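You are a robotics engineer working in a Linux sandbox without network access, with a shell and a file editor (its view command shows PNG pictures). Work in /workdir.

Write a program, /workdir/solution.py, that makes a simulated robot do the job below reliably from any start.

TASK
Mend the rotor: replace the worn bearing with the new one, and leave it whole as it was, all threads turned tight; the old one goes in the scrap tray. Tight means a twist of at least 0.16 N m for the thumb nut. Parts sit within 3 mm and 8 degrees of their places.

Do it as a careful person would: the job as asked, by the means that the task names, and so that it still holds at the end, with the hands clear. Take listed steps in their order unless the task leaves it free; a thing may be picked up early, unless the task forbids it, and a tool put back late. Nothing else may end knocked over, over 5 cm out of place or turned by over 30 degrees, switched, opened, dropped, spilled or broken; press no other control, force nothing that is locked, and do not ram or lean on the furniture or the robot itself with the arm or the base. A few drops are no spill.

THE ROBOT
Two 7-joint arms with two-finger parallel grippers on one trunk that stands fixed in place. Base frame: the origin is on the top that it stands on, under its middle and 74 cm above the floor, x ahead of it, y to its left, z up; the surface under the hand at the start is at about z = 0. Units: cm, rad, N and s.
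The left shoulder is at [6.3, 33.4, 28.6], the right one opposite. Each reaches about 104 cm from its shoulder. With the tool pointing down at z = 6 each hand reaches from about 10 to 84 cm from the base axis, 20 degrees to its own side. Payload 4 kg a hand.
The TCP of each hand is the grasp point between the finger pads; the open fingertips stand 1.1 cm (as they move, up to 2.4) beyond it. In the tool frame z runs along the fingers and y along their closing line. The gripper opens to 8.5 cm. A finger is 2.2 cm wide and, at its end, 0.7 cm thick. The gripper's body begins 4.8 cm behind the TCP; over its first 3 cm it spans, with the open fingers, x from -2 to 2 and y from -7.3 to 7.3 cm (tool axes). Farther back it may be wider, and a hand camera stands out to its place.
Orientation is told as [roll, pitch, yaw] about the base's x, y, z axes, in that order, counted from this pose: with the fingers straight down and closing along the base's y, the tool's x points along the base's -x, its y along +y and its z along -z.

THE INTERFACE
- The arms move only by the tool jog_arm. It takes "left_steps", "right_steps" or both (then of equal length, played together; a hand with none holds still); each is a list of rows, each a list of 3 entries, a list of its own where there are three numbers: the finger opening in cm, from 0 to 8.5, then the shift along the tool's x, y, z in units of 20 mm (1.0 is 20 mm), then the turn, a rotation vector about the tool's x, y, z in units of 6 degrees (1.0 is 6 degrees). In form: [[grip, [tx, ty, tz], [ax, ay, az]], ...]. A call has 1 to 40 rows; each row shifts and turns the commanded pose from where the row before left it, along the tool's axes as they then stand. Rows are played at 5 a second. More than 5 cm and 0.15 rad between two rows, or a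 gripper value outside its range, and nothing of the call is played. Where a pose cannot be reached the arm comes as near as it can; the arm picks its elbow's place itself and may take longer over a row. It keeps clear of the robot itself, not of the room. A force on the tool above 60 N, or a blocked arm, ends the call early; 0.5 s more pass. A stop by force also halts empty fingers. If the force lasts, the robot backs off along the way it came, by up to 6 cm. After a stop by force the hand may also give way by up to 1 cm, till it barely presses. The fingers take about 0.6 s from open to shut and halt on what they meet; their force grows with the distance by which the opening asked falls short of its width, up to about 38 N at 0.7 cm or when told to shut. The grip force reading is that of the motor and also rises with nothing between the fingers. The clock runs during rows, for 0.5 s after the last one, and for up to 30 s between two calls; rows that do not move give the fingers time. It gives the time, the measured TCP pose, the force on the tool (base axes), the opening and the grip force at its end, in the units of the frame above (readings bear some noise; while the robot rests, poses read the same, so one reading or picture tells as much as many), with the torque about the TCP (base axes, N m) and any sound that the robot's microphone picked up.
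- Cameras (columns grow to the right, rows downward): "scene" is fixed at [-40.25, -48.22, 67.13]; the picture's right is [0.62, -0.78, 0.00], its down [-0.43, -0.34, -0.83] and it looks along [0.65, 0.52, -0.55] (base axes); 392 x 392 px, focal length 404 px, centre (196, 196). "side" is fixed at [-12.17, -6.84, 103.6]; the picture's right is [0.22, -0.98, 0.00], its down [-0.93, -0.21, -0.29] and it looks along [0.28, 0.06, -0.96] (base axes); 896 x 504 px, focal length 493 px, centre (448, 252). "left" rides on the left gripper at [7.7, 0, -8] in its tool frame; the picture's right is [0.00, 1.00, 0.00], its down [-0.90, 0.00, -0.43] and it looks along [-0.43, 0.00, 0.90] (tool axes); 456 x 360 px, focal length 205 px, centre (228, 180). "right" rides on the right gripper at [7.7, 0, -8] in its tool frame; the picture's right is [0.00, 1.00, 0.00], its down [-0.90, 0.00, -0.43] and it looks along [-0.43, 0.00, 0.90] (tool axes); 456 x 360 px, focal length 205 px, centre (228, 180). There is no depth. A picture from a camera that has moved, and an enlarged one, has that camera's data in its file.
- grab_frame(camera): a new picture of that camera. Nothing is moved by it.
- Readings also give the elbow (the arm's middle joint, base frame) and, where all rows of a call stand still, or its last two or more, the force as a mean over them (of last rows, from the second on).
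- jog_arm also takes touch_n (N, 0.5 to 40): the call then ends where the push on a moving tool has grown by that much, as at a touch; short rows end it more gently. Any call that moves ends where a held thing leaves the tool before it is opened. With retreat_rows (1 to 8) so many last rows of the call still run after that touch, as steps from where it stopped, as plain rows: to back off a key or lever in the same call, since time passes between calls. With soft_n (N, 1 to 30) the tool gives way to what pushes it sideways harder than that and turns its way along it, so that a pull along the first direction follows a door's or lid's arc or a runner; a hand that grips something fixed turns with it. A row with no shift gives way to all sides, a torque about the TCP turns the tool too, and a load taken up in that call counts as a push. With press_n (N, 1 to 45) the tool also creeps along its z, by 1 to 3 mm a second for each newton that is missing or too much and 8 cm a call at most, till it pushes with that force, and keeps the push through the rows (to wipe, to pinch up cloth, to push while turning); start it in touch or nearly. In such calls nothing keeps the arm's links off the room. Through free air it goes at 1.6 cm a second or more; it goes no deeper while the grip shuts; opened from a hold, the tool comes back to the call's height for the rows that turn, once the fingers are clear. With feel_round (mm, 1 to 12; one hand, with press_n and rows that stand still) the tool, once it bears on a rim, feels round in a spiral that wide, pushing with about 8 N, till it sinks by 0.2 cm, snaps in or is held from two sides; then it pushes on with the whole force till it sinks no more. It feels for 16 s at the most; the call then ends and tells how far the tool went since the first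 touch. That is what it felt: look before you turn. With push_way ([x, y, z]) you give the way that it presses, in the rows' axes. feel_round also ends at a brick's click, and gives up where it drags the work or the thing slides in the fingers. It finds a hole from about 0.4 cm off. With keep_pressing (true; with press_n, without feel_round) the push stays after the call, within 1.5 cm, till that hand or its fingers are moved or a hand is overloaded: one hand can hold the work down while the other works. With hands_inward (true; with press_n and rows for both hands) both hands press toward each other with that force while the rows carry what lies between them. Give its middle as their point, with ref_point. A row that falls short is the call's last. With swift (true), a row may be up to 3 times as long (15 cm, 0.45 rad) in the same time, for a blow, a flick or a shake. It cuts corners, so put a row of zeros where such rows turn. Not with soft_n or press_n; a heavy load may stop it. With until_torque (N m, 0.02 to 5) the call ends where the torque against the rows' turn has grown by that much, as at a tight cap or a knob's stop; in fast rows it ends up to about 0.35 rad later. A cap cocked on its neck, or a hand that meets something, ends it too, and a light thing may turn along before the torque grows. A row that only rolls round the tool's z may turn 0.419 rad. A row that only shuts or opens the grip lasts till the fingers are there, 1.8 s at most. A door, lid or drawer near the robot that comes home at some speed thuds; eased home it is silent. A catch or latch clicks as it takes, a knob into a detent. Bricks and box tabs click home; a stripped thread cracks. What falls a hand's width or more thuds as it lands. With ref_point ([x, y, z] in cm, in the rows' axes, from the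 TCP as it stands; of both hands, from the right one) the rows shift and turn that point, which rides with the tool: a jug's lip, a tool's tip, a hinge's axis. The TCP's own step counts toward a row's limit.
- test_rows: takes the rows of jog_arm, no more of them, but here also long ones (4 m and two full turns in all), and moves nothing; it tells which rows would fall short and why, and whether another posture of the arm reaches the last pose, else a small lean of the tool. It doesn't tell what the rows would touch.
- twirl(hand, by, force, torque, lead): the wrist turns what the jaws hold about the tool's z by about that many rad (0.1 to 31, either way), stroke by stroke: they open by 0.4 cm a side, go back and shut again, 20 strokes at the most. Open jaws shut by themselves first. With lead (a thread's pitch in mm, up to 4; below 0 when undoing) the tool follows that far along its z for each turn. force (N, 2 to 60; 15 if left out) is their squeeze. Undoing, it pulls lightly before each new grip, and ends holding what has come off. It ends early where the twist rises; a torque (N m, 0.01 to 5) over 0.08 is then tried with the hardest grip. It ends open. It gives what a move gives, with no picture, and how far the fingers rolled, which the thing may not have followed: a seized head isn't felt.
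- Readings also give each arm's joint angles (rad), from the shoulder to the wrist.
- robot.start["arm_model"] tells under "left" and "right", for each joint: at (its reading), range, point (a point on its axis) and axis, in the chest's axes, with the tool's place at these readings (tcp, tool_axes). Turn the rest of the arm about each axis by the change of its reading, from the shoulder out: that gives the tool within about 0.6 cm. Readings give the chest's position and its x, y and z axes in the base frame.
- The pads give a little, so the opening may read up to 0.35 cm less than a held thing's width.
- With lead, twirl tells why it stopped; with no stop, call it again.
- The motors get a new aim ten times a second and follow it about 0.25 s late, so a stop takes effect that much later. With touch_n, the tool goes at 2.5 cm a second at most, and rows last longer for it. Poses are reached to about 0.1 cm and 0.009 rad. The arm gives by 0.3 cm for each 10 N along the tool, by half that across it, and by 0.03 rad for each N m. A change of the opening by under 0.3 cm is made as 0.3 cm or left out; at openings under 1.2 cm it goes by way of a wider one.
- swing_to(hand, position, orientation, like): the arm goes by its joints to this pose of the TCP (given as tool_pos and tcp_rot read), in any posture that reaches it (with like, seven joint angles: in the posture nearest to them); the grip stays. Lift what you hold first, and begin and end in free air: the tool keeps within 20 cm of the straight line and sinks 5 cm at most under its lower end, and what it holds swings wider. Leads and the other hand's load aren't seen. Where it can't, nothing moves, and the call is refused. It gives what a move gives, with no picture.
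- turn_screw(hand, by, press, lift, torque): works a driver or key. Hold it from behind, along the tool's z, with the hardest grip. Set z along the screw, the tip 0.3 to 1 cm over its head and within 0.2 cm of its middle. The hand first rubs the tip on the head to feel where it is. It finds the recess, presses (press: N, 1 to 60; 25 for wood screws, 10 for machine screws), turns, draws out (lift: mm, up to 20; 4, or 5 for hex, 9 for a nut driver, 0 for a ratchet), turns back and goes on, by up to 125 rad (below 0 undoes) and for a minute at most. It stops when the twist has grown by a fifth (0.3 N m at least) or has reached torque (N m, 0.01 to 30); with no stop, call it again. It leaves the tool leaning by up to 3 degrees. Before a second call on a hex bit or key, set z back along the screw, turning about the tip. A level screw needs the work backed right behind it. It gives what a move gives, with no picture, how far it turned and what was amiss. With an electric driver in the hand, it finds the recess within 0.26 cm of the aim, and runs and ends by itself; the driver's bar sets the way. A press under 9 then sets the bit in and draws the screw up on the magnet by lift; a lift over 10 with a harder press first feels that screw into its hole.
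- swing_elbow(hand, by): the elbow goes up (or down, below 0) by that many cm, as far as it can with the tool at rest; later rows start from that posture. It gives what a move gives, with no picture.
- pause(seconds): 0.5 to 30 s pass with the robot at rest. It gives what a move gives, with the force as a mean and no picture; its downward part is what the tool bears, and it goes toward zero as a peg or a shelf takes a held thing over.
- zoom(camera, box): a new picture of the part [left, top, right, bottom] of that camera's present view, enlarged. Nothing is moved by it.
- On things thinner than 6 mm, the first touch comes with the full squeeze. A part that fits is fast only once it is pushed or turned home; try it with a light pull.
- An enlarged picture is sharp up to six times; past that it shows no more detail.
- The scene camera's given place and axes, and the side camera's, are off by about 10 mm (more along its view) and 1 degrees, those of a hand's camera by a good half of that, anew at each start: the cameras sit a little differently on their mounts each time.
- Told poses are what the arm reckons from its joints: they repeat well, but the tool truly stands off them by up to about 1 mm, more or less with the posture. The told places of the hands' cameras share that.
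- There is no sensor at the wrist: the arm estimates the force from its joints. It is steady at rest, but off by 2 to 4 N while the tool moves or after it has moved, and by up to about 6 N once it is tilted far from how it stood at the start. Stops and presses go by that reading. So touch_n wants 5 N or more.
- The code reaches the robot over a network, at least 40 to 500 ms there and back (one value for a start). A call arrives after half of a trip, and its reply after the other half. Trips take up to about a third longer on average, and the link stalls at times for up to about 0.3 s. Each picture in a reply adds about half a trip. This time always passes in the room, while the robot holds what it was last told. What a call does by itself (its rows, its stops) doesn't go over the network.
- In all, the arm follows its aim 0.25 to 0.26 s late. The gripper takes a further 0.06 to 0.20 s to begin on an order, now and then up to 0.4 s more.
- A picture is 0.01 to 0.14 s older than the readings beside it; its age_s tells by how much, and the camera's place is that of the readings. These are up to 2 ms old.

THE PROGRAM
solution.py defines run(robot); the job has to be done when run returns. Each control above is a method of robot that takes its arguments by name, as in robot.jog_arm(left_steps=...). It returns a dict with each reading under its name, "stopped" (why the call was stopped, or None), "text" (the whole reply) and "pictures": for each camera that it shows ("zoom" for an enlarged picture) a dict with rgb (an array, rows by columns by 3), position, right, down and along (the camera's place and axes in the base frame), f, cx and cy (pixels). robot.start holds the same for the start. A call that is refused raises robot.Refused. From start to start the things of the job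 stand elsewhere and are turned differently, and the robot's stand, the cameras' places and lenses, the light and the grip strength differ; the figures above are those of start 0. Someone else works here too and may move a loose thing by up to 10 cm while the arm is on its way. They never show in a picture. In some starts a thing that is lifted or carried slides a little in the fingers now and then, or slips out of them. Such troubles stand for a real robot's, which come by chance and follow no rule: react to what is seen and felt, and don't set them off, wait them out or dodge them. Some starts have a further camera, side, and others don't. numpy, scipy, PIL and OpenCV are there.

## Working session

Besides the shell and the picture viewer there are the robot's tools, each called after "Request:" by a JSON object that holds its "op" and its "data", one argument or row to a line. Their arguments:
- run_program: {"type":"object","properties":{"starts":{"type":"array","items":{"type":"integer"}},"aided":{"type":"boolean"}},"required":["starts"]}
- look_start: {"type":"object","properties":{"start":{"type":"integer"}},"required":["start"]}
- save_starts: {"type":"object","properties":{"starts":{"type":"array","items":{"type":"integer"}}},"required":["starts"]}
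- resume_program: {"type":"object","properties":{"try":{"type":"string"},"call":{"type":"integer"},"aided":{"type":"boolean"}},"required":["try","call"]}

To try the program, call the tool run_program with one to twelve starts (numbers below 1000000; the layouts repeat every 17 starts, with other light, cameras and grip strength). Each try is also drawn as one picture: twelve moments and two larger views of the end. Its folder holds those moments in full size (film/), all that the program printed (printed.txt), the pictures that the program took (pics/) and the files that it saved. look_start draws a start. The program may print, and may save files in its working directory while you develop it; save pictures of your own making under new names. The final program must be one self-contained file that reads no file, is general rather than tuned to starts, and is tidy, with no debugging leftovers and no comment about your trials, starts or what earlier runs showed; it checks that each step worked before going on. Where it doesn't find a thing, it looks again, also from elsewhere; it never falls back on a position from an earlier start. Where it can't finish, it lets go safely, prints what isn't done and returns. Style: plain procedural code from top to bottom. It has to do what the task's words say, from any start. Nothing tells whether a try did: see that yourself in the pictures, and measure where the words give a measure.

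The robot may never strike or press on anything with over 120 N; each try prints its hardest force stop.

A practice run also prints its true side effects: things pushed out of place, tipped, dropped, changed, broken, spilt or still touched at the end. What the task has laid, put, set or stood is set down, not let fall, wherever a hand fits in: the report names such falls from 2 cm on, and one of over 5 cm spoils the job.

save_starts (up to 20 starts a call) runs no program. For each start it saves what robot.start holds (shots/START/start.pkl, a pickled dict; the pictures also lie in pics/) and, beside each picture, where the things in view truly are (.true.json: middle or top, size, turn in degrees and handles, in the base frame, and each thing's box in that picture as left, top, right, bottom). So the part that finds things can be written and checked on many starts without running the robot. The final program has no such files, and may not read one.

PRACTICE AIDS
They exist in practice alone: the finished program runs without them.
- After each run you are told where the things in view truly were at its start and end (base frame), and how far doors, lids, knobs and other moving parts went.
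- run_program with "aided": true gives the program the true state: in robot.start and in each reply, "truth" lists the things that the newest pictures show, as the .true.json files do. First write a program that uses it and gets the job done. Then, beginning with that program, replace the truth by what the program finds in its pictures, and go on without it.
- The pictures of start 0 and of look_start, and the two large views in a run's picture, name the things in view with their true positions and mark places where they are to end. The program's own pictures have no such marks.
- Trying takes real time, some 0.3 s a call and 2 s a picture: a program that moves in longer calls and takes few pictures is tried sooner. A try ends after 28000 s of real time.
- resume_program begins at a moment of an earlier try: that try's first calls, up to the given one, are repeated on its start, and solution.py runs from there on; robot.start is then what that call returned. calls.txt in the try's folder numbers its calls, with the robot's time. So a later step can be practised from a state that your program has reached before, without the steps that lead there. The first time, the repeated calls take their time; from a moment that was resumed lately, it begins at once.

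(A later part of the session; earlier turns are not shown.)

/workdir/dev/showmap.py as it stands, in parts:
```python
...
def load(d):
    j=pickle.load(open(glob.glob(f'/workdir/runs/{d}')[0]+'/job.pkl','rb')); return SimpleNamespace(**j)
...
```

```bash
cd /workdir; cat src/c_plan.py
```

```text
# ---------------------------------------------------------------- room for the hand

def hand_spheres(opening):
    """Spheres (x, y, z, radius) in the tool frame that fill out the hand and the wrist."""
    tip, half = fingertip(opening), opening / 2
    spheres = [(0, 0, -9.5, 3.9), (0, 0, -13, 4.2), (8.3, 0, -9.3, 1.9), (5.5, 0, -10.5, 1.3), (-4.2, 0, -10, 2.2)]
    spheres += [(0, 0, z, 4.8) for z in (-17.5, -22, -26.5, -31)]
    for side in (-1, 1):
        spheres += [(x, side * (half + 0.35), tip - back, 0.6) for x in (-0.55, 0.55) for back in (0.6, 1.7, 2.8)]
        spheres += [(0, side * (half + 1.2), tip - 4.5, 1.6), (0, side * min(half + 2.0, 5.3), -4.8, 2.0),
                    (0, side * 3.2, -7.3, 2.3), (6, side * 2.6, -16, 2.1)]
    return np.array(spheres)


def part_spheres(name, yaw):
    """Spheres that fill out a part, from the middle of its top face."""
    part = PARTS[name]
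    spheres = [(0, 0, -part.height / 2, part.radius)]
    if part.reach:
        radius = max(part.girth - 0.3, 0.9)
        spheres += [(*(heading(yaw) * along - UP * part.height / 2), radius)
                    for along in np.linspace(radius - part.reach, part.reach - radius, 12)]
    return np.array(spheres)


def obstacles(job, skip):
    """All that is known to stand around, as upright slabs with round ends: (end, end, radius, foot, top)."""
    slabs = [((0, 0), (0, 0), 5.3, 0, 8.5), ((-9.3, 0), (4.3, 0), 2.8, 8.5, 10.5)]
    for hand, base in job.bases.items():
        slabs += [(base, base, 4.8, 0, 17), (base, base, 5.4, 17, 34 if hand == job.hand else 45)]
    if ROTOR not in skip and job.spindle is not None:
        slabs += [(job.spindle, job.spindle, radius, 0, top) for radius, top in ((7, 1), (3, 3.5), (0.8, SPINDLE_TOP))]
    for name, place in [*job.places.items(), *job.spots.items()]:
        if name in skip or (ROTOR in skip and on_spindle(job, place)):
            continue
        if name == TRAY:
            along, across = heading(place.yaw) * TRAY_HALF[0], heading(place.yaw + 90) * TRAY_HALF[1]
            corners = place.face + np.array([along + across, along - across, -along - across, across - along])
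            slabs += [(corners[index - 1], corners[index], 0.4, 0, TRAY_RIM) for index in range(4)]
        else:
            part, top = PARTS[name], place.face[2]
            arm = heading(place.yaw) * max(part.reach - part.girth, 0)
            slabs += [(place.face, place.face, part.radius, top - part.height, top),
                      (place.face - arm, place.face + arm, part.girth, top - part.height, top)]
    return slabs


def on_spindle(job, place):
    return np.linalg.norm((place.face - job.spindle)[:2]) < 0.7


def gaps(job, points, skip, from_above=False):
    """The points' distances to the nearest obstacle; from above, heights don't count."""
    flat, height = points[..., 0] + 1j * points[..., 1], points[..., 2]
    mast = MAST_HEAD - MAST_FOOT
    share = np.clip((points - MAST_FOOT) @ mast / (mast @ mast), 0, 1)
    nearest = np.linalg.norm(points - MAST_FOOT - share[..., None] * mast, axis=-1) - 1.9
    for first, last, radius, foot, top in obstacles(job, skip):
        first, line = complex(*first[:2]), complex(*last[:2]) - complex(*first[:2])
        share = np.clip(((flat - first) / line).real, 0, 1) if line else 0
        beside = abs(flat - first - share * line) - radius
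        over = np.full_like(beside, -99) if from_above else np.maximum(height - top, foot - height)
        nearest = np.minimum(nearest, np.where((beside > 0) & (over > 0), np.hypot(beside, over),
                                               np.maximum(beside, over)))
    return nearest


def wrist_azimuth(job, pos, axes):
    return azimuth(pos - HAND_LENGTH * axes[..., 2] - job.bases[job.hand])


def pose_costs(job, pos, axes, opening, hold=None, skip=()):
    """How bad each of many poses is, by its room and by how near the arm comes to its limits, elbow up."""
    shoulder = at_height(job.bases[job.hand], SHOULDER_HEIGHT)
    wrist = pos - HAND_LENGTH * axes[:, :, 2]
    span, facing = np.linalg.norm(wrist - shoulder, axis=1), wrist_azimuth(job, pos, axes)
    rise = np.arcsin((wrist[:, 2] - shoulder[2]) / span) + np.arccos(
        np.clip((UPPER_ARM ** 2 + span ** 2 - FOREARM ** 2) / (2 * UPPER_ARM * span), -1, 1))
    elbow = shoulder + UPPER_ARM * (heading(facing) * np.cos(rise)[:, None] + UP * np.sin(rise)[:, None])
    bend = np.degrees(np.arccos(np.clip(((wrist - elbow) * axes[:, :, 2]).sum(1) / FOREARM, -1, 1)))
    roll = abs(wrapped(azimuth(axes[:, :, 1]) + 90 - facing))

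    spheres = hand_spheres(opening)
    if hold:
        load = part_spheres(hold.name, -hold.skew)
        load[:, :3] = hold.offset + load[:, :3] @ attitude(0, hold.tilt)
        spheres = np.vstack([spheres, load])
    forearm = wrist[:, None] + (elbow - wrist)[:, None] * np.array([0.2, 0.4, 0.6, 0.8, 1.0])[:, None]
    points = np.hstack([pos[:, None] + spheres[:, :3] @ axes.transpose(0, 2, 1), forearm])
    radii = np.append(spheres[:, 3], np.full(5, 4.5))
    room = (gaps(job, points, skip) - radii).min(1)

    cost = np.maximum(3 - room, 0) ** 2 / 3
    cost += np.maximum(np.maximum(28 - span, span - 67), 0) / 2 + np.maximum(roll - 140, 0) / 15
    cost += UNFIT * ((room < 0.15) | (span < 24.8) | (span > 72.3) | (roll > 169) | (bend > 114) | (abs(facing) > 165))
    if job.big_room is not None:
        beside = np.where(points[..., 2] - radii < 29, map_value(job, job.big_room, points) - radii, 99).min(1)
        cost += np.minimum(np.maximum(4 - beside, 0) ** 2 / 2, 30)
    return cost


def site_costs(job, hold, face, yaws, skip, loaded=False):
    """How bad it is to work on a part at that place with each of the yaws, coming from straight above."""
    pos, axes = hold_pose(hold, face, yaws)
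    heights = (pos[:, 2], (2 * pos[:, 2] + TRAVEL_HEIGHT) / 3, np.full(len(pos), TRAVEL_HEIGHT))
    return np.max([pose_costs(job, np.column_stack([pos[:, :2], height]), axes, hold.width + FINGER_GAP,
                              hold if loaded else None, skip) for height in heights], 0)


def turns_to(job, pos, axes):
    """By how much the yaw has to change to get to the pose(s) without passing the wrist's stop."""
    yaw, facing = yaw_and_tilt(job.axes)[0], wrist_azimuth(job, job.pos, job.axes)
    joint = np.degrees(reading(job, "joint angles")[6]) * job.senses[job.hand]
    roll = joint + wrapped(yaw - facing - joint)
    new_facing = wrist_azimuth(job, pos, axes)
    return new_facing - facing + wrapped(azimuth(axes[..., 1]) + 90 - new_facing) - roll


def find_route(job, pos, axes, then=()):
    """A clear way to the pose, as a list of poses, that the arm can follow and go on from; or None."""
    start = np.r_[job.pos, yaw_and_tilt(job.axes)]
    end = np.r_[pos, start[3] + turns_to(job, pos, axes), yaw_and_tilt(axes)[1]]
    share = np.linspace(0, 1, 25)
    bulges = [np.zeros(3)] + [size * heading(yaw) for size in (7, 14, 22) for yaw in range(0, 360, 45)]
    timings = [share, np.clip(2 * share, 0, 1), np.clip(2 * share - 1, 0, 1), np.clip(2 * share - 0.5, 0, 1)]
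    routes = []
    for timing in timings:
        for bulge in bulges:
            route = start + (end - start) * np.column_stack([share, share, share, timing, timing])
            route[:, :3] += bulge * np.minimum(1.3 * np.sin(np.pi * share), 1)[:, None]
            steps = np.diff(route, axis=0)
            rows = np.maximum(np.linalg.norm(steps[:, :3], axis=1) / 4, np.linalg.norm(steps[:, 3:], axis=1) / 7.8)
            routes.append((route, np.r_[0, np.cumsum(rows + 1e-6)]))
    states = np.vstack([route for route, _ in routes])
    costs = pose_costs(job, states[:, :3], attitude(states[:, 3], states[:, 4]), job.held.width if job.held else 5.5,
                       job.held).reshape(len(routes), -1)
    worst = costs.max(1) - costs[:, [0, -1]].max(1)
    ranks = worst + 2 * costs.mean(1) + 0.08 * np.array([rows[-1] for _, rows in routes])
    for index in [index for index in np.argsort(ranks) if worst[index] < 20][:2]:
        route, rows = routes[index]
        marks = np.linspace(0, rows[-1], int(rows[-1]) + 2)[1:]
        poses = [(state[:3], attitude(*state[3:]))
                 for state in np.column_stack([np.interp(marks, rows, column) for column in route.T])]
        if in_reach(job, poses[::-3][::-1] + list(then)):
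            return poses
    return None


# ---------------------------------------------------------------- moving

def reading(job, name):
    return np.array(job.reply[f"{job.hand}_{name}"], float)


def read_pose(job):
    job.pos = reading(job, "tool_pos")
    job.axes = Rotation.from_euler("xyz", reading(job, "tcp_rot")).as_matrix() @ attitude(180)


def rows_through(job, poses, step, turn):
    """Rows that lead the tool through the poses, each at most so long (cm) and turning so much (rad)."""
    pos, axes, rows = job.pos, job.axes, []
    for next_pos, next_axes in poses:
        spin = Rotation.from_matrix(axes.T @ next_axes).as_rotvec()
        count = int(max(np.linalg.norm(next_pos - pos) / step, np.linalg.norm(spin) / turn)) + 1
        for _ in range(count):
            rows.append([float(job.opening), (axes.T @ (next_pos - pos) / count / 2).tolist(),
                         (np.degrees(spin) / count / 6).tolist()])
            axes = axes @ Rotation.from_rotvec(spin / count).as_matrix()
        pos = next_pos
    return rows


def in_reach(job, poses):
    rows = rows_through(job, poses, 15, 0.6)
    return "every row is in reach" in job.robot.test_rows(**{f"{job.hand}_steps": rows[:40]})["text"]


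def move(job, poses, step=4.5, turn=0.145, still=0, **guards):
    """Lead the tool through the poses; tells whether it got to the end."""
    rows = rows_through(job, poses, step, turn) + [[float(job.opening), [0, 0, 0], [0, 0, 0]]] * still
    job.pos, job.axes = poses[-1]
    for first in range(0, len(rows), 40):
        job.reply = job.robot.jog_arm(**{f"{job.hand}_steps": rows[first:first + 40]}, **guards)
        arrived = not job.reply["stopped"] and "out of reach" not in job.reply["text"]
        if not arrived:
            read_pose(job)
            break
    if job.held and reading(job, "width") < job.held.width - 0.6:
        raise Slipped
    return arrived


def shift(job, by, **options):
    return move(job, [(job.pos + by, job.axes)], **options)


def set_fingers(job, opening):
    job.opening = opening
    shift(job, 0)


def rise(job):
    if job.pos[2] < TRAVEL_HEIGHT - 0.3:
        top = at_height(job.pos, TRAVEL_HEIGHT)
        move(job, [(at_height(job.pos, min(job.pos[2] + 1.5, top[2])), job.axes), (top, job.axes)], step=3.0)


def lower(job, height):
    """Feel the way down to where the TCP should come to rest; tells how far above that it is held up."""
    push = 7
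    for _ in range(6):
        before = job.pos[2]
        near = before < height + 0.75
        goal = at_height(job.pos, height - 0.6 if near else height + 0.5)
        if move(job, [(goal, job.axes)], step=0.13 if near else 0.5, touch_n=push - 2 * near):
            if near:
                break
        elif job.pos[2] < height + 0.2 or (push > 7 and job.pos[2] > before - 0.2):
            break
        else:
            push = 12
    return job.pos[2] - height


def travel(job, route):
    """Follow a route piece by piece, bringing the elbow back up whenever it has wandered to one side."""
    for piece in np.array_split(np.arange(len(route)), len(route) // 14 + 1):
        if not move(job, [route[index] for index in piece]):
            return False
        aside = heading(wrist_azimuth(job, job.pos, job.axes) + 90)
        if abs((reading(job, "elbow") - job.bases[job.hand]) @ aside) > 6:
            job.reply = job.robot.swing_elbow(hand=job.hand, by=20)
    return True


def go_to_best(job, pos, axes, costs, drop=0.0, hover=0.0, tries=10):
    """Travel to the best of the poses from which the tool can also sink by drop, and sink until hover is left."""
    rise(job)
    drop = np.broadcast_to(drop, len(pos))
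    for index in np.argsort(costs + abs(turns_to(job, pos, axes)) / 150)[:tries]:
        if costs[index] >= UNFIT:
            break
        route = find_route(job, pos[index], axes[index], [(pos[index] - drop[index] * UP, axes[index])])
        if route and hover is None:
            return index
        if route and travel(job, route) and shift(job, min(hover - drop[index], 0) * UP):
            read_pose(job)
            return index
    return None


def approach(job, hold, face, yaws, skip, hover=None):
    """Go over a place with the best of the yaws and tell it, or None. Without hover, only try it out."""
    yaws = np.atleast_1d(yaws)
    pos, axes = hold_pose(hold, face, yaws)
    above = np.column_stack([pos[:, :2], np.full(len(pos), TRAVEL_HEIGHT)])
    costs = site_costs(job, hold, face, yaws, skip, loaded=bool(job.held) and ROTOR not in skip)
    index = go_to_best(job, above, axes, costs, TRAVEL_HEIGHT - pos[:, 2], hover)
    return None if index is None else yaws[index]


def look_down(job, point, height=24, yaws=ALL_YAWS, back=3):
    """A wide picture from over the point, with the TCP that far back from it; or None if the hand can't get there."""
    tilts = [job.held.tilt] if job.held else [0, -25]
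    asides = [np.zeros(3)] + [size * heading(yaw) for size in (7, 14) for yaw in range(0, 360, 60)]
    choices = [(at_height(point - back * heading(yaw) + aside, height), attitude(yaw, tilt),
                0.3 * np.linalg.norm(aside) + abs(tilt) / 15) for yaw in yaws for tilt in tilts for aside in asides]
    pos, axes, dislike = (np.array(column) for column in zip(*choices))
    if go_to_best(job, pos, axes, dislike + pose_costs(job, pos, axes, 5.5, job.held)) is None:
        return None
    view = grab(job)
    view.pos, view.tool, view.opening = job.pos, job.axes, reading(job, "width")
    return view


def stand_aside(job):
    """Stretch the arm up over its base, leaning away from the rotor if that is close by."""
    shift(job, max(32 - job.pos[2], 0) * UP)
    base = job.bases[job.hand]
    facing = azimuth(job.spindle - base)
    start, yaw = wrist_azimuth(job, job.pos, job.axes), yaw_and_tilt(job.axes)[0]
    swivel = Rotation.from_euler("zyz", [-facing, -75, facing], degrees=True).as_matrix()
    blend = Slerp([0, 1], Rotation.from_matrix([job.axes, swivel @ attitude(yaw + facing - start)]))
    wrists = np.linspace(job.pos - HAND_LENGTH * job.axes[:, 2], at_height(base + 16 * heading(facing), 97), 11)
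    way = [(wrist + HAND_LENGTH * axes[:, 2], axes)
           for wrist, axes in zip(wrists, blend(np.linspace(0, 1, 11)).as_matrix())]
    move(job, way[1:])
    joints = reading(job, "joint angles")
    job.parked[job.hand] = SimpleNamespace(way=way, joints=joints)
    if np.linalg.norm(job.spindle - base) < 14:
        sense = job.senses[job.hand]
        axes = attitude(facing, -90) @ Rotation.from_euler("z", -joints[6] * sense).as_matrix()
        swing(job, at_height(base + 15.6 * heading(facing), 98), axes,
              [np.radians(facing) * sense, -0.44, 0, 0.52, 0, 1.49, joints[6]])


def swing(job, pos, axes, joints):
    try:
        job.reply = job.robot.swing_to(hand=job.hand, position=pos.tolist(), like=[float(angle) for angle in joints],
                                       orientation=Rotation.from_matrix(axes @ attitude(180).T).as_euler("xyz").tolist())
    except job.robot.Refused:
        print(f"The {job.hand} arm stays as it stands.")
    read_pose(job)


def use_hand(job, hand):
    job.hand = hand
    job.opening = min(float(reading(job, "width")), 8.5)
    read_pose(job)


def change_hands(job, hand):
    """Stand the other arm aside and get this one ready to work."""
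    for other in job.bases:
        if other != hand and other not in job.parked:
            use_hand(job, other)
            stand_aside(job)
    if hand != job.hand:
        use_hand(job, hand)
    if hand in job.parked:
        parked = job.parked.pop(hand)
        if np.linalg.norm(job.pos - parked.way[-1][0]) > 10:
            swing(job, *parked.way[-1], parked.joints)
        move(job, parked.way[::-1])
```

```bash
cd /workdir; sed -n 1,300p src/d_job.py
```

```text
# ---------------------------------------------------------------- finding things and planning

def best_spots(job, views, name):
    spots = [(doubt + (0 if job.spindle is None else np.linalg.norm(place - job.spindle) / 60), place)
             for view in views for doubt, place in colour_spots(job, view, name)]
    return [place for doubt, place in sorted(spots, key=lambda spot: spot[0]) if doubt < 1.9]


def search_views(job, middle):
    """Pictures from the fixed cameras, then from the hand at one point after another round the middle."""
    for camera in job.fixed_cameras:
        yield grab(job, camera)
    for aside in [np.zeros(3)] + [20 * heading(yaw) for yaw in (0, 60, 120, -60, -120)]:
        view = look_down(job, middle + aside, 34)
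        if view:
            yield view


def find_rotor(job, views):
    spots = best_spots(job, views, NUT)
    if not spots:
        shift(job, max(38 - job.pos[2], 0) * UP)
        spots = next(filter(None, (best_spots(job, [view], NUT) for view in search_views(job, 20 * heading(0)))), None)
    if not spots:
        raise Stuck("the rotor's nut is nowhere to be seen")
    job.spindle = at_height(spots[0], 0)


def hand_cost(job, hand):
    """How badly a hand gets at the spindle and at the things on the table."""
    trial = SimpleNamespace(**{**vars(job), "hand": hand})
    sites = [(2, name, job.spindle + PARTS[name].top * UP) for name in (NUT, WASH, WORN)]
    sites += [(1, NEW, guesses[0]) for guesses in job.first_guesses.values() if guesses]
    total = np.linalg.norm(job.spindle - job.bases[hand]) / 100
    for weight, name, face in sites:
        costs = np.min([hold.dislike + site_costs(trial, hold, face, ALL_YAWS, [ROTOR]) for hold in holds_of(name)], 0)
        total += weight * (min(costs.min(), 20) + np.minimum(costs, 10).mean())
    return total


def fit_camera(job, sightings):
    """Fit the spindle's place and the way the hand's camera sits to the pixels at which the nut was seen."""
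    def misses(x):
        job.mount_fault[job.hand] = x[:6]
        nut = np.append(x[6:], SPINDLE_TOP)
        seen = [(project(job, view, nut) - pixel) / view.f * np.linalg.norm(nut - view.origin) / 0.04
                for view, pixel in sightings]
        return np.concatenate(seen + [x[:3] / 0.6, x[3:6] / 0.01])

    fit = optimize.least_squares(misses, np.r_[np.zeros(6), job.spindle[:2]], loss="soft_l1", f_scale=2)
    job.mount_fault[job.hand], job.spindle = fit.x[:6], np.append(fit.x[6:], 0)


def sight_nut(job, sightings, search):
    face = at_height(job.spindle, SPINDLE_TOP)
    view = close_up(job, face, search + 2)
    face = find_face(job, view, NUT, face, search)
    if face is not None:
        sightings.append((view, project(job, view, face)))
        fit_camera(job, sightings)


def survey(job):
    """Look at the rotor from all round, first from high up, then from close by."""
    facing = azimuth(job.spindle - job.bases[job.hand])
    side = np.sign(reading(job, "joint angles")[6] * job.senses[job.hand]) or 1
    sectors = [facing + side * middle + np.array([0, -15, 15]) for middle in (120, 0, -120)]
    sightings = []
    job.opening = 6.0
    shift(job, max(36 - job.pos[2], 0) * UP)
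    for yaws in sectors:
        view = look_down(job, job.spindle, 36, yaws, back=0)
        if view is None:
            continue
        job.overviews.append(view)
        spots = best_spots(job, [view], NUT)
        if spots and not sightings:
            job.spindle = at_height(spots[0], 0)
        sight_nut(job, sightings, 1.5)
    if not sightings:
        raise Stuck("the nut isn't where it seemed to be")
    update_map(job)
    for yaws in sectors[::-1]:
        for hold in holds_of(NUT):
            face = at_height(job.spindle, SPINDLE_TOP)
            if approach(job, hold, face + 2.5 * UP, np.r_[yaws, yaws[0] - 30, yaws[0] + 30], [ROTOR], 0) is not None:
                sight_nut(job, sightings, 1.0)
                break
    if len(sightings) < 3:
        raise Stuck("the nut can't be seen from enough sides")
    for name in STACK + [WORN]:
        face = at_height(job.spindle, PARTS[name].top)
        yaw = arm_yaw(job, job.overviews, name, face) if PARTS[name].reach else 0
        job.places[name], job.seats[name] = SimpleNamespace(face=face, yaw=yaw), SimpleNamespace(face=face, yaw=yaw)
    job.seats[NEW] = job.seats[WORN]


def recognise(job, view, name, guess, search):
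    """The place of a thing that lies within so many cm of the guess in a picture of the hand's camera, or None."""
    if name == TRAY:
        return tray_outline(job, view, guess)
    face = find_face(job, view, name, at_height(guess, PARTS[name].height), search)
    if face is None:
        return None
    yaw = arm_yaw(job, [view], name, face, job.spots[name].yaw) if PARTS[name].reach else 0
    return SimpleNamespace(face=face, yaw=yaw)


def locate(job, name, guesses):
    """Find a thing on the table: over each guess first, then wherever any camera shows it."""
    def over(guess):
        for back in (12, 16) if job.held else (3, 9):
            view = look_down(job, guess, back=back, yaws=yaw_and_tilt(job.axes)[0] + ALL_YAWS[(back in (9, 16)) * 4:])
            place = view and recognise(job, view, name, guess, 13)
            if view and not job.held:
                job.overviews.append(view)
            if place:
                job.places[name] = place
                return True
        return False

    job.places.pop(name, None)
    if any(over(guess) for guess in guesses[:2]):
        return
    for view in search_views(job, guesses[0] if guesses else job.spindle):
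        if name == TRAY or PARTS[name].colour:
            guesses = best_spots(job, [view], name)
        else:
            place = view.camera == job.hand and recognise(job, view, name, job.pos, 22)
            guesses = [place.face] if place else []
        if any(over(guess) for guess in guesses[:1]):
            return
    raise Stuck(f"the {name} is nowhere to be seen")


def yaws_for(hold, place):
    return np.array([place.yaw + hold.skew]) if PARTS[hold.name].reach else ALL_YAWS


def tray_place(job):
    return SimpleNamespace(face=at_height(job.places[TRAY].face, TRAY_FLOOR + PARTS[WORN].height), yaw=0)


def choose_hold(job, name):
    """The best way to hold a part that works at the spindle and, for a bearing, at the other end of its trip."""
    ends = {WORN: [(tray_place(job), STACK)], NEW: [(job.places[NEW], STACK + [NEW])]}
    sites = [(job.seats[name], [ROTOR])] + ends.get(name, [])
    rated = [(hold.dislike + sum(site_costs(job, hold, place.face, yaws_for(hold, place), skip).min()
                                 for place, skip in sites), hold) for hold in holds_of(name)]
    for _, hold in sorted(rated, key=lambda pair: pair[0]):
        if all(approach(job, hold, place.face, yaws_for(hold, place), skip) is not None for place, skip in sites):
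            return hold
    raise Stuck(f"the hand can't get at the {name}")


def choose_strokes(job):
    """The way to hold the nut and the range of yaws through which the hand can turn it."""
    face, best = job.seats[NUT].face, (0, None)
    for hold in holds_of(NUT):
        yaws = azimuth(job.spindle - job.bases[job.hand]) + np.arange(-180, 181, 10)
        costs = site_costs(job, hold, face, yaws, [ROTOR])
        runs, count = ndimage.label(costs < 6)
        if not count:
            continue
        run = yaws[runs == np.bincount(runs[runs > 0]).argmax()]
        run = run[max(len(run) - 23, 0) // 2:][:23]
        middle = approach(job, hold, face, run[len(run) // 4:len(run) - len(run) // 4:2], [ROTOR])
        if middle is None:
            continue
        pos, axes = hold_pose(hold, face, middle)
        route = find_route(job, at_height(pos, TRAVEL_HEIGHT), axes)[::-4][::-1] + [(pos, axes)]
        ends = []
        for end in (run[0], run[-1]):
            while abs(end - middle) > 5 and not in_reach(
                    job, route + [hold_pose(hold, face, yaw) for yaw in np.linspace(middle, end, 12)]):
                end -= 10 * np.sign(end - middle)
            ends.append(end)
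        merit = ends[1] - ends[0] - 15 * hold.dislike
        if merit > best[0]:
            best = merit, (hold, ends)
        if merit >= 150:
            break
    if not best[1]:
        raise Stuck("the hand has no room to turn the nut")
    job.holds[NUT], job.stroke = best[1]


def beyond_table(job, points):
    """How far the points lie outside of what is known to be table, and in which direction."""
    sides = spatial.ConvexHull(np.array(job.table)[:, :2]).equations
    over = points[..., :2] @ sides[:, :2].T + sides[:, 2]
    return over.max(-1), sides[over.argmax(-1), :2]


def feel_table(job, point):
    """Touch down with the shut fingers to learn whether the table reaches as far as the point."""
    job.opening = 0
    for hold in holds_of(RING)[:2]:
        if approach(job, hold, at_height(point, PARTS[RING].height), ALL_YAWS, STACK, 2.0) is not None:
            found = lower(job, hold_pose(hold, PARTS[RING].height * UP, 0)[0][2] + 0.03) > -0.35
            rise(job)
            return found
    return False


def choose_spot(job, name):
    """Set aside a bare piece of table for a part, clear of everything and in easy reach."""
    part, hold = PARTS[name], job.holds[name]
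    faces = level_grid(at_height(job.spindle, part.height), 40, 2).reshape(-1, 3)
    faces = faces[map_value(job, job.bare_room, faces) > part.radius + 1]
    yaws = ALL_YAWS if part.reach else ALL_YAWS[::3]
    faces, yaws = np.repeat(faces, len(yaws), 0), np.tile(yaws, len(faces))
    spheres = part_spheres(name, 0)
    outline = faces[:, None] + heading(yaws - hold.skew)[:, None] * spheres[:, :1]
    room = np.minimum(gaps(job, outline, [name], from_above=True), map_value(job, job.bare_room, outline) + 1.5)
    room = (room - spheres[:, 3]).min(1)
    faces, yaws, room = faces[room > 2.2], yaws[room > 2.2], room[room > 2.2]
    costs = site_costs(job, hold, faces, yaws, [name], loaded=True) + np.maximum(5 - room, 0) ** 2 / 3
    costs += np.linalg.norm(faces - job.spindle, axis=1) / 12
    for _ in range(30):
        outside, outward = beyond_table(job, faces)
        outside += part.radius + 0.5
        totals = costs + np.where(outside > 0, UNFIT if job.held else 1 + outside / 6, 0)
        for edge, direction in job.edges:
            totals += UNFIT * (outside > 0) * ((faces - edge)[:, :2] @ direction > 0)
        if not len(totals) or totals.min() >= UNFIT:
            break
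        best = totals.argmin()
        spot = SimpleNamespace(face=faces[best], yaw=yaws[best] - hold.skew)
        if approach(job, hold, spot.face, yaws_for(hold, spot), [name]) is None:
            costs[(np.linalg.norm(faces - spot.face, axis=1) < 5) & (abs(wrapped(yaws - yaws[best])) < 40)] = UNFIT
        elif outside[best] <= 0:
            job.spots[name] = spot
            return
        else:
            point = spot.face + np.append(outward[best], 0) * (part.radius + 4.5)
            if feel_table(job, point):
                job.table += list(point + heading(ALL_YAWS[::6]) - 2 * np.append(outward[best], 0))
            else:
                job.edges.append((spot.face - np.append(outward[best], 0), outward[best]))
    raise Stuck(f"there is no room to lay down the {name}")


def plan(job):
    for name in (NEW, TRAY):
        locate(job, name, best_spots(job, job.overviews, name) or job.first_guesses[name])
    update_map(job)
    feet = [(np.zeros(3), 5), (job.spindle, 4), (job.places[NEW].face, 2), (job.places[TRAY].face, 3.5)]
    for middle, radius in feet + [(base, 4.5) for base in job.bases.values()]:
        job.table += list(middle + radius * heading(ALL_YAWS[::3]))
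    for name in (WASH, RINSE, RING, SPACER, WORN, NEW):
        job.holds[name] = choose_hold(job, name)
    choose_strokes(job)
    for name in (WASH, RINSE, NUT, RING, SPACER):
        choose_spot(job, name)


# ---------------------------------------------------------------- handling the parts

def grip(job, hold):
    """Shut the fingers; tells whether they have the part between them."""
    set_fingers(job, 0)
    if abs(reading(job, "width") - hold.width) < 0.4:
        job.held = hold
    else:
        set_fingers(job, hold.width + FINGER_GAP)
    return bool(job.held)


def let_go(job):
    """Open the fingers where the part rests, and note its place."""
    hold, job.held = job.held, None
    job.places[hold.name] = SimpleNamespace(face=job.pos + job.axes @ hold.offset,
                                            yaw=yaw_and_tilt(job.axes)[0] - hold.skew)
    set_fingers(job, hold.width + FINGER_GAP)


def take(job, name):
    """Pick a part up from where it is, on the spindle or on the table."""
    hold, part = job.holds[name], PARTS[name]
    for _ in range(5):
        place = job.places[name]
        mounted = on_spindle(job, place)
        job.opening = hold.width + FINGER_GAP
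        yaw = approach(job, hold, place.face, yaws_for(hold, place), [ROTOR if mounted else name], 3.2)
        if yaw is None:
            raise Stuck(f"the hand can't get at the {name}")
        if not mounted:
            face = at_height(place.face, part.height)
            place.face = find_face(job, close_up(job, face, part.radius + 1.5), name, face, 1.5)
            if place.face is None:
                locate(job, name, [face])
                continue
        if part.reach:
            place.yaw = arm_yaw(job, [grab(job)], name, place.face, place.yaw, 12)
            yaw = place.yaw + hold.skew
        pos, axes = hold_pose(hold, place.face, yaw)
        move(job, [(pos + 2.6 * UP, axes)])
        if (move(job, [(pos, axes)], step=0.5, touch_n=9) or job.pos[2] < pos[2] + 0.15) and grip(job, hold):
            del job.places[name]
```

```bash
cd /workdir; sed -n 300,700p src/d_job.py
```

```text
            del job.places[name]
            move(job, [(at_height(job.pos, TRAVEL_HEIGHT), job.axes)], step=1.5 if mounted else 3.0)
            return
        rise(job)
        if not mounted:
            locate(job, name, [place.face])
    raise Stuck(f"the {name} can't be gripped")


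def set_down(job, place, skip):
    """Set the held part down at a place; tells whether it came to rest there."""
    hold = job.held
    yaw = approach(job, hold, place.face, yaws_for(hold, place), skip, 3.3)
    if yaw is None or not -0.5 < lower(job, hold_pose(hold, place.face, yaw)[0][2]) < 0.75:
        return False
    let_go(job)
    return True


def lay_aside(job):
    name = job.held.name
    for _ in range(4):
        if name not in job.spots:
            choose_spot(job, name)
        if set_down(job, job.spots[name], [name]):
            return True
        taken = job.spots.pop(name).face
        grid = level_grid(job.spindle, MAP_HALF, MAP_STEP)
        job.bare_room = np.minimum(job.bare_room, np.maximum(np.linalg.norm(grid - taken, axis=-1) - 6, 0))
    raise Stuck(f"the {name} can't be laid down")


def scrap(job):
    """Lay the held bearing in the tray; tells whether it is seen to lie there."""
    locate(job, TRAY, [job.places[TRAY].face])
    if not set_down(job, tray_place(job), []):
        return False
    laid = job.places[WORN].face
    locate(job, TRAY, [laid])
    tray = job.places[TRAY]
    face = find_face(job, job.overviews[-1], WORN, tray_place(job).face, 5)
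    if face is not None and (abs((face - tray.face) @ heading(tray.yaw + np.array([0, 90])).T) < TRAY_HALF - 1.5).all():
        return True
    locate(job, WORN, [laid])
    return False


def centre_over_spindle(job, yaws):
    """Bring the held part over the spindle by sight. One that has shifted in the fingers is laid down instead."""
    hold = job.held
    if approach(job, hold, job.seats[hold.name].face, yaws, [ROTOR], 99) is None:
        raise Stuck(f"the hand can't bring the {hold.name} to the spindle")
    expected = job.pos + job.axes @ hold.offset
    face = find_face(job, close_up(job, expected, PARTS[hold.name].radius + 1), hold.name, expected, 1.0)
    if face is None or np.linalg.norm(face - expected) > 0.25:
        lay_aside(job)
        return False
    shift(job, at_height(job.spindle, SPINDLE_TOP + PARTS[hold.name].height + 0.8) - face, step=2.0)
    return True


def mount(job):
    """Slide the held part down the spindle to its seat; tells whether it got there."""
    hold = job.held
    seat = job.seats[hold.name]
    if not centre_over_spindle(job, yaws_for(hold, seat)):
        return False
    if abs(lower(job, hold_pose(hold, seat.face, 0)[0][2])) > 0.3:
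        return False
    let_go(job)
    return True


def find_again(job):
    """Look for the part that has slipped from the fingers."""
    name, job.held = job.held.name, None
    print(f"The {name} has slipped from the fingers.")
    seat, below = job.seats[name], at_height(job.pos, 0)
    job.opening = 6.0
    rise(job)
    view = look_down(job, job.spindle) if np.linalg.norm(below - job.spindle) < 7 else None
    if view and find_face(job, view, name, seat.face, 0.4) is not None:
        yaw = arm_yaw(job, [view], name, seat.face, seat.yaw) if PARTS[name].reach else 0
        job.places[name] = SimpleNamespace(face=seat.face, yaw=yaw)
    else:
        locate(job, name, [below])


def carry(job, name, deliver):
    """Take a part and deliver it, starting over after a slip or a miss."""
    for _ in range(6):
        try:
            if not job.held:
                take(job, name)
            if deliver(job):
                return
        except Slipped:
            find_again(job)
    raise Stuck(f"the {name} didn't get to its place")


# ---------------------------------------------------------------- the nut

def turn_hand(job, face, start, end, **guards):
    """Turn the hand about the spindle between two yaws; a held nut follows its thread. Tells the yaw reached."""
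    hold = job.holds[NUT]
    lead = PITCH / 360 if job.held else 0
    yaws = np.linspace(start, end, int(abs(end - start) / (8 if hold.tilt else 14)) + 2)[1:]
    poses = [hold_pose(hold, face + UP * lead * (yaw - start), yaw) for yaw in yaws]
    if not move(job, poses, turn=0.145 if hold.tilt else 0.4, **guards):
        end = (start + end) / 2 + wrapped(yaw_and_tilt(job.axes)[0] - (start + end) / 2)
    face += UP * lead * (end - start)
    return end


def nut_is_free(job):
    """Pull lightly at the held nut."""
    pos, before = job.pos, reading(job, "contact_force")[2]
    shift(job, 0.35 * UP, still=2)
    free = reading(job, "contact_force")[2] > min(before, 0) - 5
    free = free and shift(job, 0.8 * UP, step=0.3, touch_n=10)
    if not free:
        move(job, [(pos, job.axes)])
    return free


def undo_nut(job):
    """Turn the nut off stroke by stroke and keep hold of it."""
    hold, (first, last), face = job.holds[NUT], job.stroke, job.seats[NUT].face.copy()
    job.opening = hold.width + FINGER_GAP
    if approach(job, hold, face, (first + last) / 2, [ROTOR], 2.0) is None:
        raise Stuck("the hand can't get at the nut")
    turn_hand(job, face + 2 * UP, (first + last) / 2, first)
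    move(job, [hold_pose(hold, face, first)], step=0.5, touch_n=9)
    while job.nut_turns < 10:
        if not grip(job, hold):
            raise Stuck("the nut can't be gripped")
        yaw = turn_hand(job, face, first, last)
        job.nut_turns += (yaw - first) / 360
        if nut_is_free(job):
            del job.places[NUT]
            return
        let_go(job)
        turn_hand(job, face, yaw, first)
    raise Stuck("the nut doesn't come off")


def start_nut(job):
    """Set the held nut on the spindle and turn it until the thread has caught; tells whether it has."""
    hold, (first, last) = job.held, job.stroke
    if not centre_over_spindle(job, last):
        return False
    start = hold_pose(hold, job.seats[NUT].face, 0)[0][2] + PITCH * job.nut_turns
    for _ in range(1 + int(720 / (last - first))):
        if lower(job, start) > 0.65:
            return False
        shift(job, -0.2 * UP)
        face = job.pos + job.axes @ hold.offset
        yaw = turn_hand(job, face, last, first, until_torque=0.5)
        read_pose(job)
        if not nut_is_free(job):
            let_go(job)
            return True
        turn_hand(job, job.pos + job.axes @ hold.offset, yaw, last)
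    return False


def tighten_nut(job):
    """Run the nut down and nip it up until it is felt to bear a firm twist."""
    hold, (first, last) = job.holds[NUT], job.stroke
    face = at_height(job.spindle, job.places[NUT].face[2])
    yaw = (first + last) / 2 + wrapped(yaw_and_tilt(job.axes)[0] - (first + last) / 2)
    turns, nips, firm = 0, 0, 0
    while turns < job.nut_turns + 2:
        if yaw < first + 8:
            yaw = turn_hand(job, face, yaw, last)
        if not grip(job, hold):
            raise Stuck("the nut can't be gripped")
        goal = yaw - 8 if nips else first
        guards = {} if nips else {"until_torque": float(np.clip(reading(job, "grasp_force") / 100, 0.22, 0.35))}
        reached = turn_hand(job, face, yaw, goal, still=2, **guards)
        face[2] = max(face[2], SPINDLE_TOP)
        turns, yaw, twist = turns + (yaw - reached) / 360, reached, reading(job, "moment")[2]
        let_go(job)
        twist -= reading(job, "moment")[2]
        firm += twist > 0.22
        if firm >= 2:
            return
        if twist > 0.15 or reached != goal:
            nips = 5
        elif nips:
            nips -= 1
            firm *= nips > 0
    raise Stuck("the nut isn't felt to be tight")


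def check_rotor(job):
    """Look whether the nut is down where it was and both arms point as they did."""
    face = job.seats[NUT].face
    view = look_down(job, job.spindle, 22, back=-4)
    if view:
        seen = find_face(job, close_up(job, face, 3), NUT, face, 1.0)
        if seen is None or np.linalg.norm(seen - face) > 0.2:
            raise Stuck("the nut isn't seen down on its seat")
        for name in (RINSE, WASH):
            seat = job.seats[name]
            if abs(arm_yaw(job, [view], name, seat.face, seat.yaw, 20) - seat.yaw) > 7:
                raise Stuck(f"the {name} doesn't point as it did")


# ---------------------------------------------------------------- the job

def new_job(robot):
    start = robot.start
    job = SimpleNamespace(robot=robot, reply=start, hand="right", held=None, spindle=None, bases={}, senses={}, lenses={},
                          white={}, mount_fault={}, overviews=[], big_room=None, bare_room=None, table=[], edges=[],
                          parked={}, places={}, seats={}, spots={}, holds={}, stroke=None, nut_turns=0.0,
                          fixed_cameras=[name for name in ("scene", "side") if name in start["pictures"]])
    for hand in ("left", "right"):
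        use_hand(job, hand)
        model, lens = start["arm_model"][hand], make_view(job, start["pictures"][hand], hand)
        job.bases[hand] = at_height(np.add(model["point"][0], start["chest position"]), 0)
        job.senses[hand] = np.sign(model["axis"][0][2])
        lens.origin, lens.axes = job.axes.T @ (lens.origin - job.pos), job.axes.T @ lens.axes
        job.lenses[hand] = lens
    return job


def get_ready(job):
    views = [make_view(job, picture, camera) for camera, picture in job.robot.start["pictures"].items()]
    find_rotor(job, views)
    job.first_guesses = {name: best_spots(job, views, name) for name in (NEW, TRAY)}
    for hand in sorted(job.bases, key=lambda hand: hand_cost(job, hand)):
        change_hands(job, hand)
        try:
            survey(job)
            return plan(job)
        except Stuck as trouble:
            print(f"With the {hand} hand {trouble}.")
            job.spots.clear()
    raise Stuck("neither hand can do the job")


def give_up(job):
    """Lay down what is in the hand, if there is room for it, and draw the hand back."""
    try:
        if job.held:
            lay_aside(job)
    except Slipped:
        job.held = None
    except Stuck:
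        print(f"The {job.held.name} stays in the hand.")
    rise(job)


def run(robot):
    job = new_job(robot)
    steps = [("find the things and plan", get_ready), ("undo the thumb nut", undo_nut)]
    steps += [(f"lay the {name} aside", carry, name, lay_aside) for name in STACK]
    steps += [(f"put the {WORN} in the {TRAY}", carry, WORN, scrap)]
    steps += [(f"fit the {name}", carry, name, mount) for name in [NEW] + STACK[:0:-1]]
    steps += [("start the thumb nut", carry, NUT, start_nut), ("tighten the thumb nut", tighten_nut),
              ("check the rotor", check_rotor)]
    for index, (_, action, *details) in enumerate(steps):
        try:
            action(job, *details)
        except (Stuck, Slipped, robot.Refused) as trouble:
            print(f"Stopped: {str(trouble) or 'a part has slipped'}.")
            print("Not done:", "; ".join(step[0] for step in steps[index:]) + ".")
            give_up(job)
            return
    print("The rotor is mended and the worn bearing lies in the scrap tray.")
```

View /workdir/runs/013_start0/film.png

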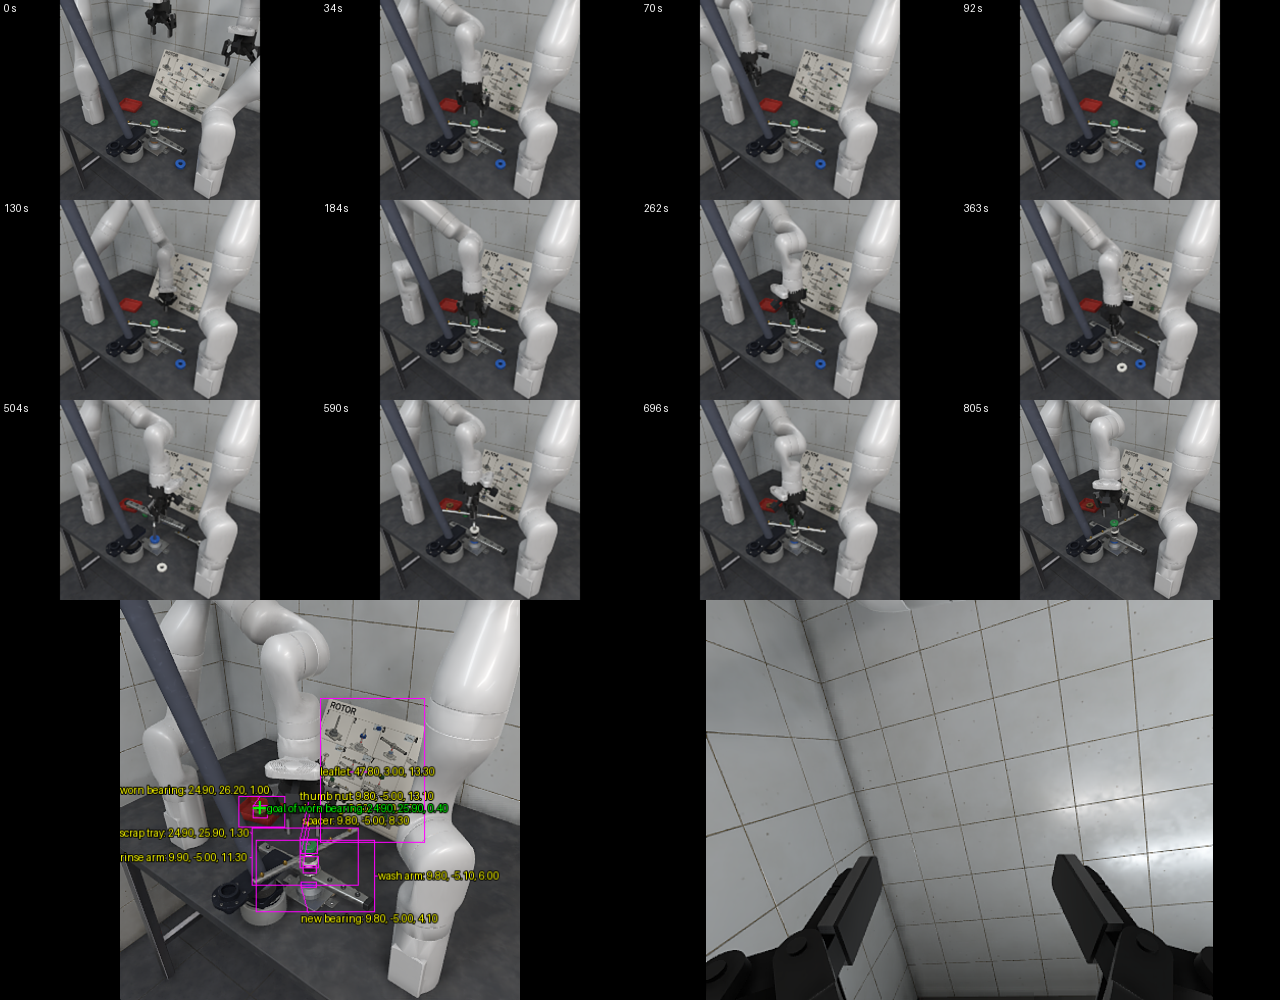

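```bash
cd /workdir; ls runs | tail -12; cat dev/lg.sh; cat runs/013_start0/printed.txt | tail -40; ls dev; python3 - <<'E'
import pickle
s=pickle.load(open('shots/0/start.pkl','rb'))
print(s['arm_model']['right'])
E
```

```text
012_start0
012_start12
012_start16
012_start3
012_start6
012_start9
013_start0
013_start12
013_start13
013_start16
013_start3
013_start6
#!/bin/bash
# lg.sh RUN from to width
f=$(ls -d /workdir/runs/$1*|head -1)/log.txt
awk -v a=${2:-0} -v b=${3:-99999} '$1+0>=a && $1+0<=b' $f | sed -e 's/  \+/ /g; s/\[ /[/g; s/<hold /</g; s/TRUE/T/g; s/thumb nut/nut/g; s/rinse arm/rinse/g; s/wash arm/wash/g; s/slide ring/ring/g; s/ bearing//g; s/<view [a-z]*>, //; s/<(24,)>/all/; s/ tilt 0//; s/\. \]/]/g' | cut -c1-${4:-190}
Stopped: the rinse arm doesn't point as it did.
Not done: check the rotor.
__pycache__
ds008.py
lg.sh
lib0.py
ov.py
probe008.py
show.py
showmap.py
stop_plan.py
t1.py
t2.py
t3.py
tail.py
{'at': [2.11115, -0.54542, 1.28107, 1.72631, 0.52098, 1.58336, 2.27277], 'range': [[-3.05433, 3.05433], [-2.19911, 2.19911], [-3.05433, 3.05433], [0.03491, 2.53073], [-3.05433, 3.05433], [-2.04204, 2.04204], [-3.05433, 3.05433]], 'point': [[6.0, -33.0, -12.83], [6.46, -32.72, 0.0], [12.62, -41.75, 17.99], [17.81, -50.76, 36.29], [30.86, -34.5, 36.9], [37.69, -26.41, 37.05], [37.7, -26.39, 20.3]], 'axis': [[0.0, 0.0, 1.0], [-0.8575, -0.5145, 0.0], [-0.2669, 0.4449, -0.8549], [-0.6665, 0.5555, 0.4972], [-0.6464, -0.7629, -0.014], [-0.763, 0.6464, -0.0006], [-0.0014, -0.0007, 1.0]], 'slides': [False, False, False, False, False, False, False], 'tcp': [37.72, -26.38, 6.1], 'tool_axes': [[-1.0, 0.0009, -0.0014], [0.0009, 1.0, 0.0007], [0.0014, 0.0007, -1.0]]}
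```

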